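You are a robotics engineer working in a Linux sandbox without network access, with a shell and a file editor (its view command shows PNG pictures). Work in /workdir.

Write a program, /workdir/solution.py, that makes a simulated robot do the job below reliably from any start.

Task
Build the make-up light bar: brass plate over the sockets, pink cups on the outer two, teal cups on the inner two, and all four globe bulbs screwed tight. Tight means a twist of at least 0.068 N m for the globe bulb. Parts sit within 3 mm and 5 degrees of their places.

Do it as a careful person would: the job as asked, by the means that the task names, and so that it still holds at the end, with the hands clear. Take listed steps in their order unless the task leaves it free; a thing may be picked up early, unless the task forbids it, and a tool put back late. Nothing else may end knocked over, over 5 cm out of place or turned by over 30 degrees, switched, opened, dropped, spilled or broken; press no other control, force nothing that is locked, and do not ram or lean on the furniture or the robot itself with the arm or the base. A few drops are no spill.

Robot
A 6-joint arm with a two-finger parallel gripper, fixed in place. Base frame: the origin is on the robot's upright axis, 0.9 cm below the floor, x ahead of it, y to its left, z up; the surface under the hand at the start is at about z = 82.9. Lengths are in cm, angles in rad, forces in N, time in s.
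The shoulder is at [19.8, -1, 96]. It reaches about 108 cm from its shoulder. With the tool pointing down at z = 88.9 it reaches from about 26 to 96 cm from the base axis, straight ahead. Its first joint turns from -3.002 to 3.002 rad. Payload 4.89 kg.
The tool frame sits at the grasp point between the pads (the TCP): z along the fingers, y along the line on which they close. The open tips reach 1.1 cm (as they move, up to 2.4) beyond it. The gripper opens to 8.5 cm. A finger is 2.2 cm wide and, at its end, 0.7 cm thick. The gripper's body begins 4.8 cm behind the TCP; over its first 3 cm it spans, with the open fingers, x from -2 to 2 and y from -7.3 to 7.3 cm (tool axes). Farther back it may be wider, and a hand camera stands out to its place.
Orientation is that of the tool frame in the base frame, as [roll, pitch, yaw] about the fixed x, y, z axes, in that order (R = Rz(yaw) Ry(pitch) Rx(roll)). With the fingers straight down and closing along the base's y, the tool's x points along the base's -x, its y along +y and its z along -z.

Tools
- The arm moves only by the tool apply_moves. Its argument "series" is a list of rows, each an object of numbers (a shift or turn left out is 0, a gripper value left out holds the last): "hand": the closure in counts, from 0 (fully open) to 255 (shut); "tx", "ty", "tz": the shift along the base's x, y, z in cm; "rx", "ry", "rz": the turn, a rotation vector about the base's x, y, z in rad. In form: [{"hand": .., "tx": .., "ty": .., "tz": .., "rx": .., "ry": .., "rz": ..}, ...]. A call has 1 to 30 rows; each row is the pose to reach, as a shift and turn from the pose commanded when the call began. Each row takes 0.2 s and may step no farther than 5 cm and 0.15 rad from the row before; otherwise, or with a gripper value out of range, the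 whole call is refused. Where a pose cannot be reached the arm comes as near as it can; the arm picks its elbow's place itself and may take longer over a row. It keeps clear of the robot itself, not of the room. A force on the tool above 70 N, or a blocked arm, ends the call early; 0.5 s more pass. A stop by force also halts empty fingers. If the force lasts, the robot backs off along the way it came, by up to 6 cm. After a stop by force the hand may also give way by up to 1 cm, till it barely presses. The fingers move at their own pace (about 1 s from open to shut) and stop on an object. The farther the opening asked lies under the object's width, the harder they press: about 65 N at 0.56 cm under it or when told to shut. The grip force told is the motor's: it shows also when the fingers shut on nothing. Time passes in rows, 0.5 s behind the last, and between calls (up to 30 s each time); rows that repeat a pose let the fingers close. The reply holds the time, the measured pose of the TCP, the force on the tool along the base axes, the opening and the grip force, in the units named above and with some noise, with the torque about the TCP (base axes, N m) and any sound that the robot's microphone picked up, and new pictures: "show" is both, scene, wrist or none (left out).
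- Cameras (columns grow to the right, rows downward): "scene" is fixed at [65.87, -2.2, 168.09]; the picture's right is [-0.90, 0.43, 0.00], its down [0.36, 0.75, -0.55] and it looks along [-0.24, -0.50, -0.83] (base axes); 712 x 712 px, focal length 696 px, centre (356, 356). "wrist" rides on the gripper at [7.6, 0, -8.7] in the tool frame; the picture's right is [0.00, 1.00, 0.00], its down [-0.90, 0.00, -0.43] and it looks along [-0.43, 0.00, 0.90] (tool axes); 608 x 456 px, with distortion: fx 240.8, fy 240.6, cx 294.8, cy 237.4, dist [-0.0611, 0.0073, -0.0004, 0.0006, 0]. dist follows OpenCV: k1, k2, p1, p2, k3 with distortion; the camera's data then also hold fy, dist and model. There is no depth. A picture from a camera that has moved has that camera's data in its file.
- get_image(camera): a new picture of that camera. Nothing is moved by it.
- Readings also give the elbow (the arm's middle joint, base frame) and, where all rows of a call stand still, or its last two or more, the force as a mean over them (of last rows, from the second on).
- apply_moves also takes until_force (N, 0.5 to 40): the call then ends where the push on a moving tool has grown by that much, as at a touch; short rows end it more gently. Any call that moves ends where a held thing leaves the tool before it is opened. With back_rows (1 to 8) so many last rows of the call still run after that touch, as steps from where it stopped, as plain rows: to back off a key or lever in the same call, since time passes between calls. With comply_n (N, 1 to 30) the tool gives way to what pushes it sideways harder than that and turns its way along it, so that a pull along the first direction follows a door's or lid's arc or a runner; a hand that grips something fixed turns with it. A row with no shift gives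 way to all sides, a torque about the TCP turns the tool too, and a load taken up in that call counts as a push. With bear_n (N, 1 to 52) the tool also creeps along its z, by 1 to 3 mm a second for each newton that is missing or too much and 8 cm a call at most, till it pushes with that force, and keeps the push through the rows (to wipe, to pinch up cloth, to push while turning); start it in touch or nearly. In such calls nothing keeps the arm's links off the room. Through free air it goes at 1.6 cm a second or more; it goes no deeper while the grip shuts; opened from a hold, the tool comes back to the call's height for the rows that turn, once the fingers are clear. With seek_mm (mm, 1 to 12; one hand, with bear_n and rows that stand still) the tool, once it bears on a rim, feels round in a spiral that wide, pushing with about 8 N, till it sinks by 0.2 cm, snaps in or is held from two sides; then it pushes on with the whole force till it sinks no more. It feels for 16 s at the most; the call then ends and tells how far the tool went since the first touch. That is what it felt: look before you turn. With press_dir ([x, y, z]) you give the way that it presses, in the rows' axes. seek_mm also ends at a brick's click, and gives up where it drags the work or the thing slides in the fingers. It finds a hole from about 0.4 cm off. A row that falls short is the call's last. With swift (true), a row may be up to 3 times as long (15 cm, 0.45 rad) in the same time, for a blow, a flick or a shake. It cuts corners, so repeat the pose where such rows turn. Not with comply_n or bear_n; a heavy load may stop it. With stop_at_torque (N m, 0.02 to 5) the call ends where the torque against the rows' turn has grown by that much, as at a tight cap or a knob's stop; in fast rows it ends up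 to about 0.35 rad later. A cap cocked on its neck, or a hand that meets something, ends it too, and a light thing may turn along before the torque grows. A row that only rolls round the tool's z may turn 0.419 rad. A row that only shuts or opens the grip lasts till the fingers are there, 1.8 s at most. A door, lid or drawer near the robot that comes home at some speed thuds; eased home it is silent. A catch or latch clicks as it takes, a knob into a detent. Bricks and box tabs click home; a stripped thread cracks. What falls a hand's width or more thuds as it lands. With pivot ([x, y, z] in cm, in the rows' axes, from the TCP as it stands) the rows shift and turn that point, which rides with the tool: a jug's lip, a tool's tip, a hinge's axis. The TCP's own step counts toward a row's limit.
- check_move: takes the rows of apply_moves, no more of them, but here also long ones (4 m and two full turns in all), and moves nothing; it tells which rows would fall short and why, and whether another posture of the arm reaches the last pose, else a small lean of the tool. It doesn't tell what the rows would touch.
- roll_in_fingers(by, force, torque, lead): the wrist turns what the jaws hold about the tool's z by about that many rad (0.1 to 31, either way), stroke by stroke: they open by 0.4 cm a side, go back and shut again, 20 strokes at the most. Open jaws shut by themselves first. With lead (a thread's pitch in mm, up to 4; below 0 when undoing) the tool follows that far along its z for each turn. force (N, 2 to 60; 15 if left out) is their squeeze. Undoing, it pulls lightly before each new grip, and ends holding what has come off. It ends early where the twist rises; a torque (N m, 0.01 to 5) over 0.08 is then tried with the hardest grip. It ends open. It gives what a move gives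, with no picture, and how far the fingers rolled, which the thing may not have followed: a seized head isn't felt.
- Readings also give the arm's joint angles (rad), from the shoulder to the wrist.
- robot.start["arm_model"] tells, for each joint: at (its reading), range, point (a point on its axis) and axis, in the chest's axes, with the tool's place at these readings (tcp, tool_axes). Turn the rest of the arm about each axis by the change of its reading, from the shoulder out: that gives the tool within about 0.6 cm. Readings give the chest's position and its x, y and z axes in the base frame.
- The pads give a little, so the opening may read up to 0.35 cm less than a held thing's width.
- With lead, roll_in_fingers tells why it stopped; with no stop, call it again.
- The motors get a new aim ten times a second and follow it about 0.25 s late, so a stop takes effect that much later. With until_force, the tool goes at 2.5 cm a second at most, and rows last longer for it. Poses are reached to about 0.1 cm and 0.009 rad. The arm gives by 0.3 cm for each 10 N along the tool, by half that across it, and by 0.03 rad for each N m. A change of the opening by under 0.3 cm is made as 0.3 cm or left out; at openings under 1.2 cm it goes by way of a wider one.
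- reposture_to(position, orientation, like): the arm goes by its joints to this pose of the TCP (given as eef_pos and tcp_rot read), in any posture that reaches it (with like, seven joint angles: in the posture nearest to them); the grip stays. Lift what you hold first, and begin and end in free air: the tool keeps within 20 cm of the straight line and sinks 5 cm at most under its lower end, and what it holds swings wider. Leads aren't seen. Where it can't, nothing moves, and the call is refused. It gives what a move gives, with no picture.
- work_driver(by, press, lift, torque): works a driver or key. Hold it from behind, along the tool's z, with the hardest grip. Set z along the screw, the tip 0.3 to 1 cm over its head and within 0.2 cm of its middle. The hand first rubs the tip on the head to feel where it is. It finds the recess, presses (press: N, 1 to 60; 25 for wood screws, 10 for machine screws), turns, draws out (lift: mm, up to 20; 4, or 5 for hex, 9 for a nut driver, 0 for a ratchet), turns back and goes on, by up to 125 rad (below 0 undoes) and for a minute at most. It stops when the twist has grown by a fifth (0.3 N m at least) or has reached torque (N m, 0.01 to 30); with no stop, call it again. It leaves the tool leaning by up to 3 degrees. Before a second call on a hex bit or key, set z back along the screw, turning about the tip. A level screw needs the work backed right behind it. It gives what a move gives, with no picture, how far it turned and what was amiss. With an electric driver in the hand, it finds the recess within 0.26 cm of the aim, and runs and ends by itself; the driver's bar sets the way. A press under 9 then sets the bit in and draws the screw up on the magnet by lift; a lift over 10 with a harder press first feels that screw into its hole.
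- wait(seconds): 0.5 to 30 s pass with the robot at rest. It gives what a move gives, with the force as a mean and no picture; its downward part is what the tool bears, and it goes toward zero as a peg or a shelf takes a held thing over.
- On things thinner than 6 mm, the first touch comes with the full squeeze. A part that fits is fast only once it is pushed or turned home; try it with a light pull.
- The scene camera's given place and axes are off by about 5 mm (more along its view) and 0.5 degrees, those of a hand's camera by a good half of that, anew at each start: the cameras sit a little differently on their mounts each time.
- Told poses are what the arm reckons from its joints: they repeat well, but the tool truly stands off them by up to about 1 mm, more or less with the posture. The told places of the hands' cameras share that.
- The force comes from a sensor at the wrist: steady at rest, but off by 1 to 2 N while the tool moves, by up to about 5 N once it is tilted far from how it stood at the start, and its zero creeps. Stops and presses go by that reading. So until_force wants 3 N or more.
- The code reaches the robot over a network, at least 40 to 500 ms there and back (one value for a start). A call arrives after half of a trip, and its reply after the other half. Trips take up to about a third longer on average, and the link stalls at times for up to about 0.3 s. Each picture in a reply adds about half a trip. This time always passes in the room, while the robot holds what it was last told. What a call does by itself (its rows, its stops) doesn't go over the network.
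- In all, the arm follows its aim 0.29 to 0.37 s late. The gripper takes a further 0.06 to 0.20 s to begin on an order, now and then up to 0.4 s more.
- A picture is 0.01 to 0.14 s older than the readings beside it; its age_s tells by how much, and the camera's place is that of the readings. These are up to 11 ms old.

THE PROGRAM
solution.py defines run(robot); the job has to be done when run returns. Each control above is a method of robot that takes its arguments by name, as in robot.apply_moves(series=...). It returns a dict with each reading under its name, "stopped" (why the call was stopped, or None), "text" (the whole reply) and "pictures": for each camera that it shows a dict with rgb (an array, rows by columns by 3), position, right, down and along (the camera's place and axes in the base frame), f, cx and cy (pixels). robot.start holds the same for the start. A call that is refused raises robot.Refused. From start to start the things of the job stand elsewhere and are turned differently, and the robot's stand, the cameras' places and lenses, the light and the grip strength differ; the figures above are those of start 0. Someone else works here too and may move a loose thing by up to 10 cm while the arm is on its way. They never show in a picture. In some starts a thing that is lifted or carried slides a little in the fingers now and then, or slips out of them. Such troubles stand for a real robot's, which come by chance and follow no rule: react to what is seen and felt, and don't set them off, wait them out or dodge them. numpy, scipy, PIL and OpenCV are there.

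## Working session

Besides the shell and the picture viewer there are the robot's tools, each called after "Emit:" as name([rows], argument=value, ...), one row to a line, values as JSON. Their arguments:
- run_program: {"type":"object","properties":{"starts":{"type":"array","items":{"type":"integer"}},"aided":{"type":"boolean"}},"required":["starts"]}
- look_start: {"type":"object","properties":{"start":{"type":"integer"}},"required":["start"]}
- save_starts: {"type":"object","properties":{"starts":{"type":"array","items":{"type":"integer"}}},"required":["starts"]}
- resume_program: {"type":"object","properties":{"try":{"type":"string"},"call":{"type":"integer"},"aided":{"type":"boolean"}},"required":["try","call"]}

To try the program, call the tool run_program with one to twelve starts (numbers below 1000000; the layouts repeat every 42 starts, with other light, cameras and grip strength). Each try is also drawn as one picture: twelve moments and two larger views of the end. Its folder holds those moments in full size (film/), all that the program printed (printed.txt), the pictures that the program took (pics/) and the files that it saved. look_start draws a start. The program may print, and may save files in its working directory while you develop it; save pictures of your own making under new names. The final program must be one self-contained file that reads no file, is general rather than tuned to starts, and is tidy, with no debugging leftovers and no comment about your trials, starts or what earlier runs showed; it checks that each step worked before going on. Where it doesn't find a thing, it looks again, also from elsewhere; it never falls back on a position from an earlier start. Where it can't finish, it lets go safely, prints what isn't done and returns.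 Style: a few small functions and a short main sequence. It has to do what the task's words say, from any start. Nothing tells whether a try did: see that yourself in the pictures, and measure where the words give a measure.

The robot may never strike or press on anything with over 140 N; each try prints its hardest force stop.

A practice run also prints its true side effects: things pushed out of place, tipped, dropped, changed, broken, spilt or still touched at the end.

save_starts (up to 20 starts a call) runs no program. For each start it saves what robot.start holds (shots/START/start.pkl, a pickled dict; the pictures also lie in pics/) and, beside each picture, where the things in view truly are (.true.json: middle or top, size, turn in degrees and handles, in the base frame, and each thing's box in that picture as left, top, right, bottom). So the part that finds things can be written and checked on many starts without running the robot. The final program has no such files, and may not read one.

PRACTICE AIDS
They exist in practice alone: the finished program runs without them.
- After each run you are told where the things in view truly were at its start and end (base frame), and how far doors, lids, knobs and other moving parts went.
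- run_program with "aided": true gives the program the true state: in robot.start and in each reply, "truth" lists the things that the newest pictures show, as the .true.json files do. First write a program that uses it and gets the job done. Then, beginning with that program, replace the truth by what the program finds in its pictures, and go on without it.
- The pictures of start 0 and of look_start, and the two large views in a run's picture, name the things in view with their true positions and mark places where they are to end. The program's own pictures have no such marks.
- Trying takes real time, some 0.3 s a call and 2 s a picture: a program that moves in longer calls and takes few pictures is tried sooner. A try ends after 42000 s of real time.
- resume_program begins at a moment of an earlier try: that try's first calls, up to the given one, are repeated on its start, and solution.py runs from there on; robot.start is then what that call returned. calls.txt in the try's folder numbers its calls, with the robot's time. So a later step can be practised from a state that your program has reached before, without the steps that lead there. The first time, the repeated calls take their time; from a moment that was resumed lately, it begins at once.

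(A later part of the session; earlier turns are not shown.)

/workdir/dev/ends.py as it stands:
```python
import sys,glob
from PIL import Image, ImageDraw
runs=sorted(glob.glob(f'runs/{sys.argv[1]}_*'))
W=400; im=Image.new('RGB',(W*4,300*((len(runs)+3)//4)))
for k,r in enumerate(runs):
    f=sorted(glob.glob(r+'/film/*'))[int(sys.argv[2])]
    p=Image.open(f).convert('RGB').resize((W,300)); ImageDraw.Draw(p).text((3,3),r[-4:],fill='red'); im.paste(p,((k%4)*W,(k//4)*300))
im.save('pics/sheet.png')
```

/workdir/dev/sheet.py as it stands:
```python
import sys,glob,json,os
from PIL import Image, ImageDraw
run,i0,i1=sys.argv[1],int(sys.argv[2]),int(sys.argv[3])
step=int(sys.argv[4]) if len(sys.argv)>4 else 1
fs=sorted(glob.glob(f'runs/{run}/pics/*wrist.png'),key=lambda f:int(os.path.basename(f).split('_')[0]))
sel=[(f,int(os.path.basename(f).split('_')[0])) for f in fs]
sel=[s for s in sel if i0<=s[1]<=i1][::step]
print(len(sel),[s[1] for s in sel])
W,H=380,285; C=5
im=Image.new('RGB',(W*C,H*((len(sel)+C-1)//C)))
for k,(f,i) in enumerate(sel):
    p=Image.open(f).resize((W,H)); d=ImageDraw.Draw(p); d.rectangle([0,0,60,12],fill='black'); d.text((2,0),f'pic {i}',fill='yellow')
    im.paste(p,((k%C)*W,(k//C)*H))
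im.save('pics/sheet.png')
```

```bash
cd /workdir; python dev/ends.py 069 -1; cp pics/sheet.png pics/ends069.png; python dev/sheet.py 069_start1087 40 260; cp pics/sheet.png pics/s1087.png; ls runs/069_start1087/pics | grep wrist.png | cut -d_ -f1 | tr '\n' ' '; echo;  ls runs/069_start1092/pics | grep wrist.png | cut -d_ -f1 | tr '\n' ' '; echo; ls runs/069_start1093/pics | grep wrist.png | cut -d_ -f1 | tr '\n' ' '; echo; cmp solution.py final_candidate_5.py && echo same; grep -n -E "open\(|truth|pickle|import |print\(" solution.py
```

```text
43 [47, 58, 61, 65, 69, 71, 84, 93, 96, 98, 102, 105, 108, 111, 115, 117, 128, 138, 140, 142, 146, 149, 153, 155, 166, 175, 177, 181, 184, 186, 197, 206, 208, 211, 215, 217, 228, 231, 234, 243, 245, 248, 250]
000 003 006 008 010 013 016 018 021 024 028 032 034 047 058 061 065 069 071 084 093 096 098 102 105 108 111 115 117 128 138 140 142 146 149 153 155 166 175 177 181 184 186 197 206 208 211 215 217 228 231 234 243 245 248 250 288 290 293 296 299 309 312 319 321 324 326 363 365 368 371 373 384 387 393 395 398 400 437 439 442 445 447 458 461 467 469 472 474 510 512 
000 003 006 008 010 013 016 018 021 024 028 032 034 047 058 060 064 069 071 084 093 096 099 104 106 118 127 129 133 136 138 150 159 161 165 168 170 181 190 192 196 199 201 212 215 222 224 227 229 267 269 273 276 278 289 292 298 300 303 306 343 345 348 351 353 364 367 373 375 378 380 417 419 422 425 427 429 432 436 439 441 451 454 461 463 466 468 504 506 
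000 003 006 008 010 013 016 018 021 024 027 031 034 047 057 060 064 068 070 083 092 095 098 103 105 117 126 128 132 135 137 149 158 160 163 167 169 180 189 191 194 198 200 211 214 221 223 226 228 266 268 271 274 277 287 291 297 299 302 304 340 342 345 348 350 361 364 370 373 376 378 414 416 419 422 425 435 438 444 446 450 452 488 490 
same
5:from collections import namedtuple
7:import cv2
8:import numpy as np
9:from scipy.optimize import least_squares
10:from scipy.spatial.transform import Rotation
1056:            print(f"Trying again: {trouble}.")
1075:        print("The light bar is built.")
1077:        print(f"Stopped: {trouble}. Not done: {', '.join(step[0] for step in steps)}.")
```

View /workdir/pics/ends069.png

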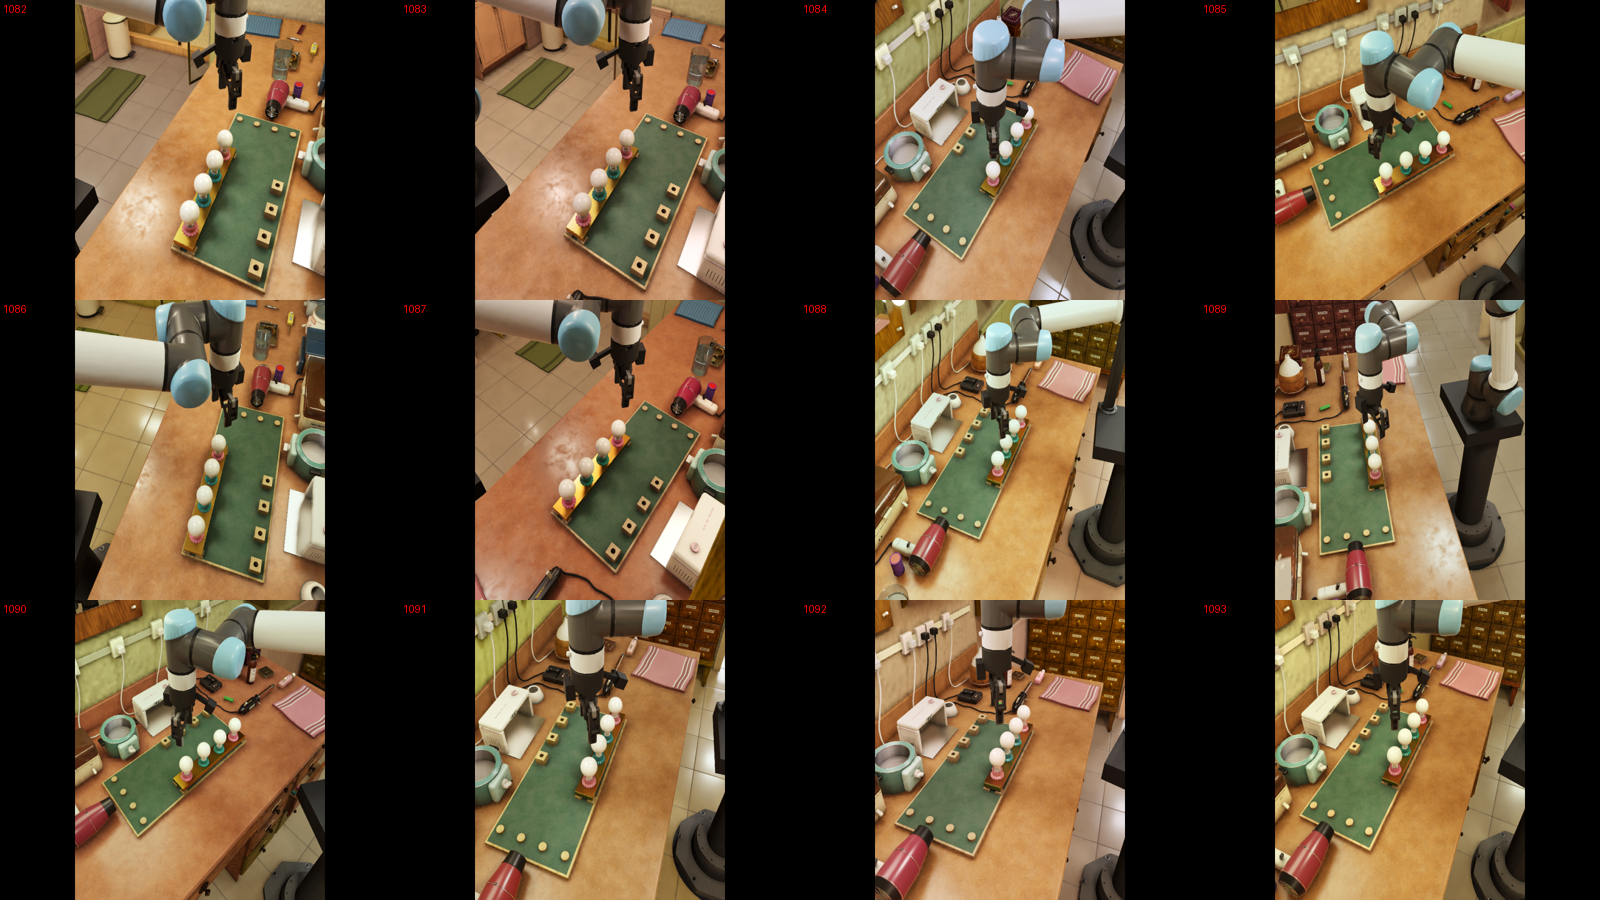

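View /workdir/pics/s1087.png

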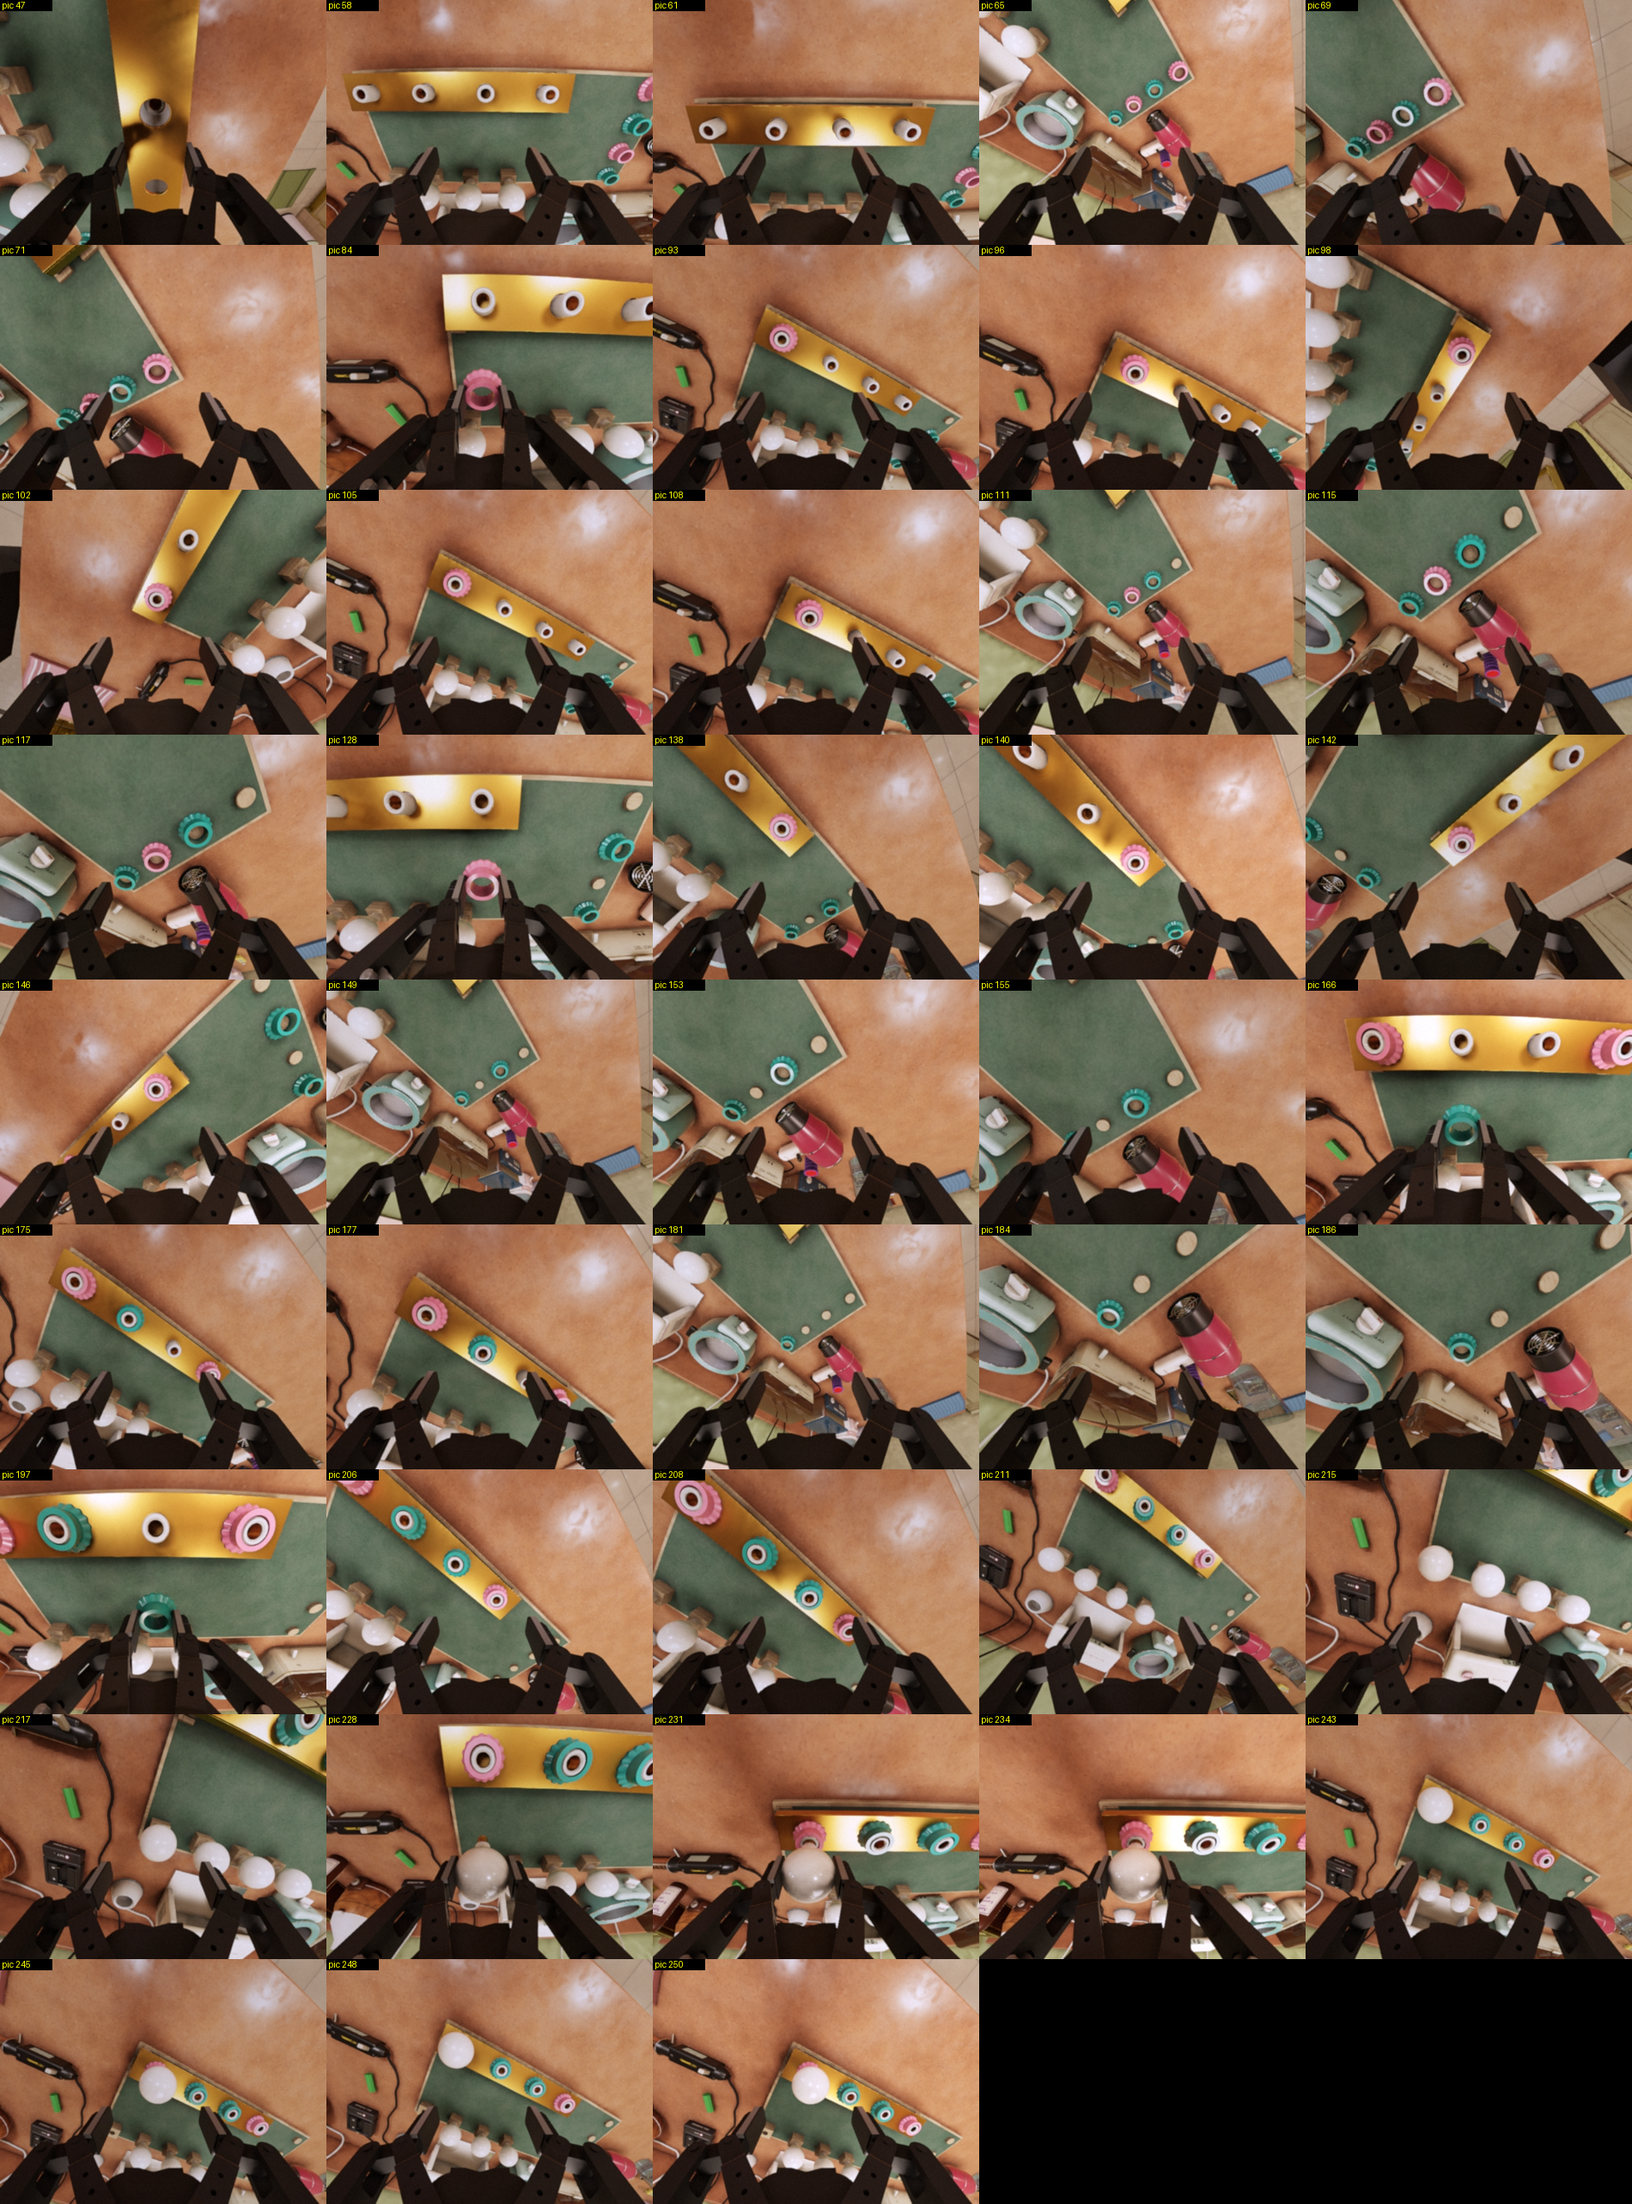

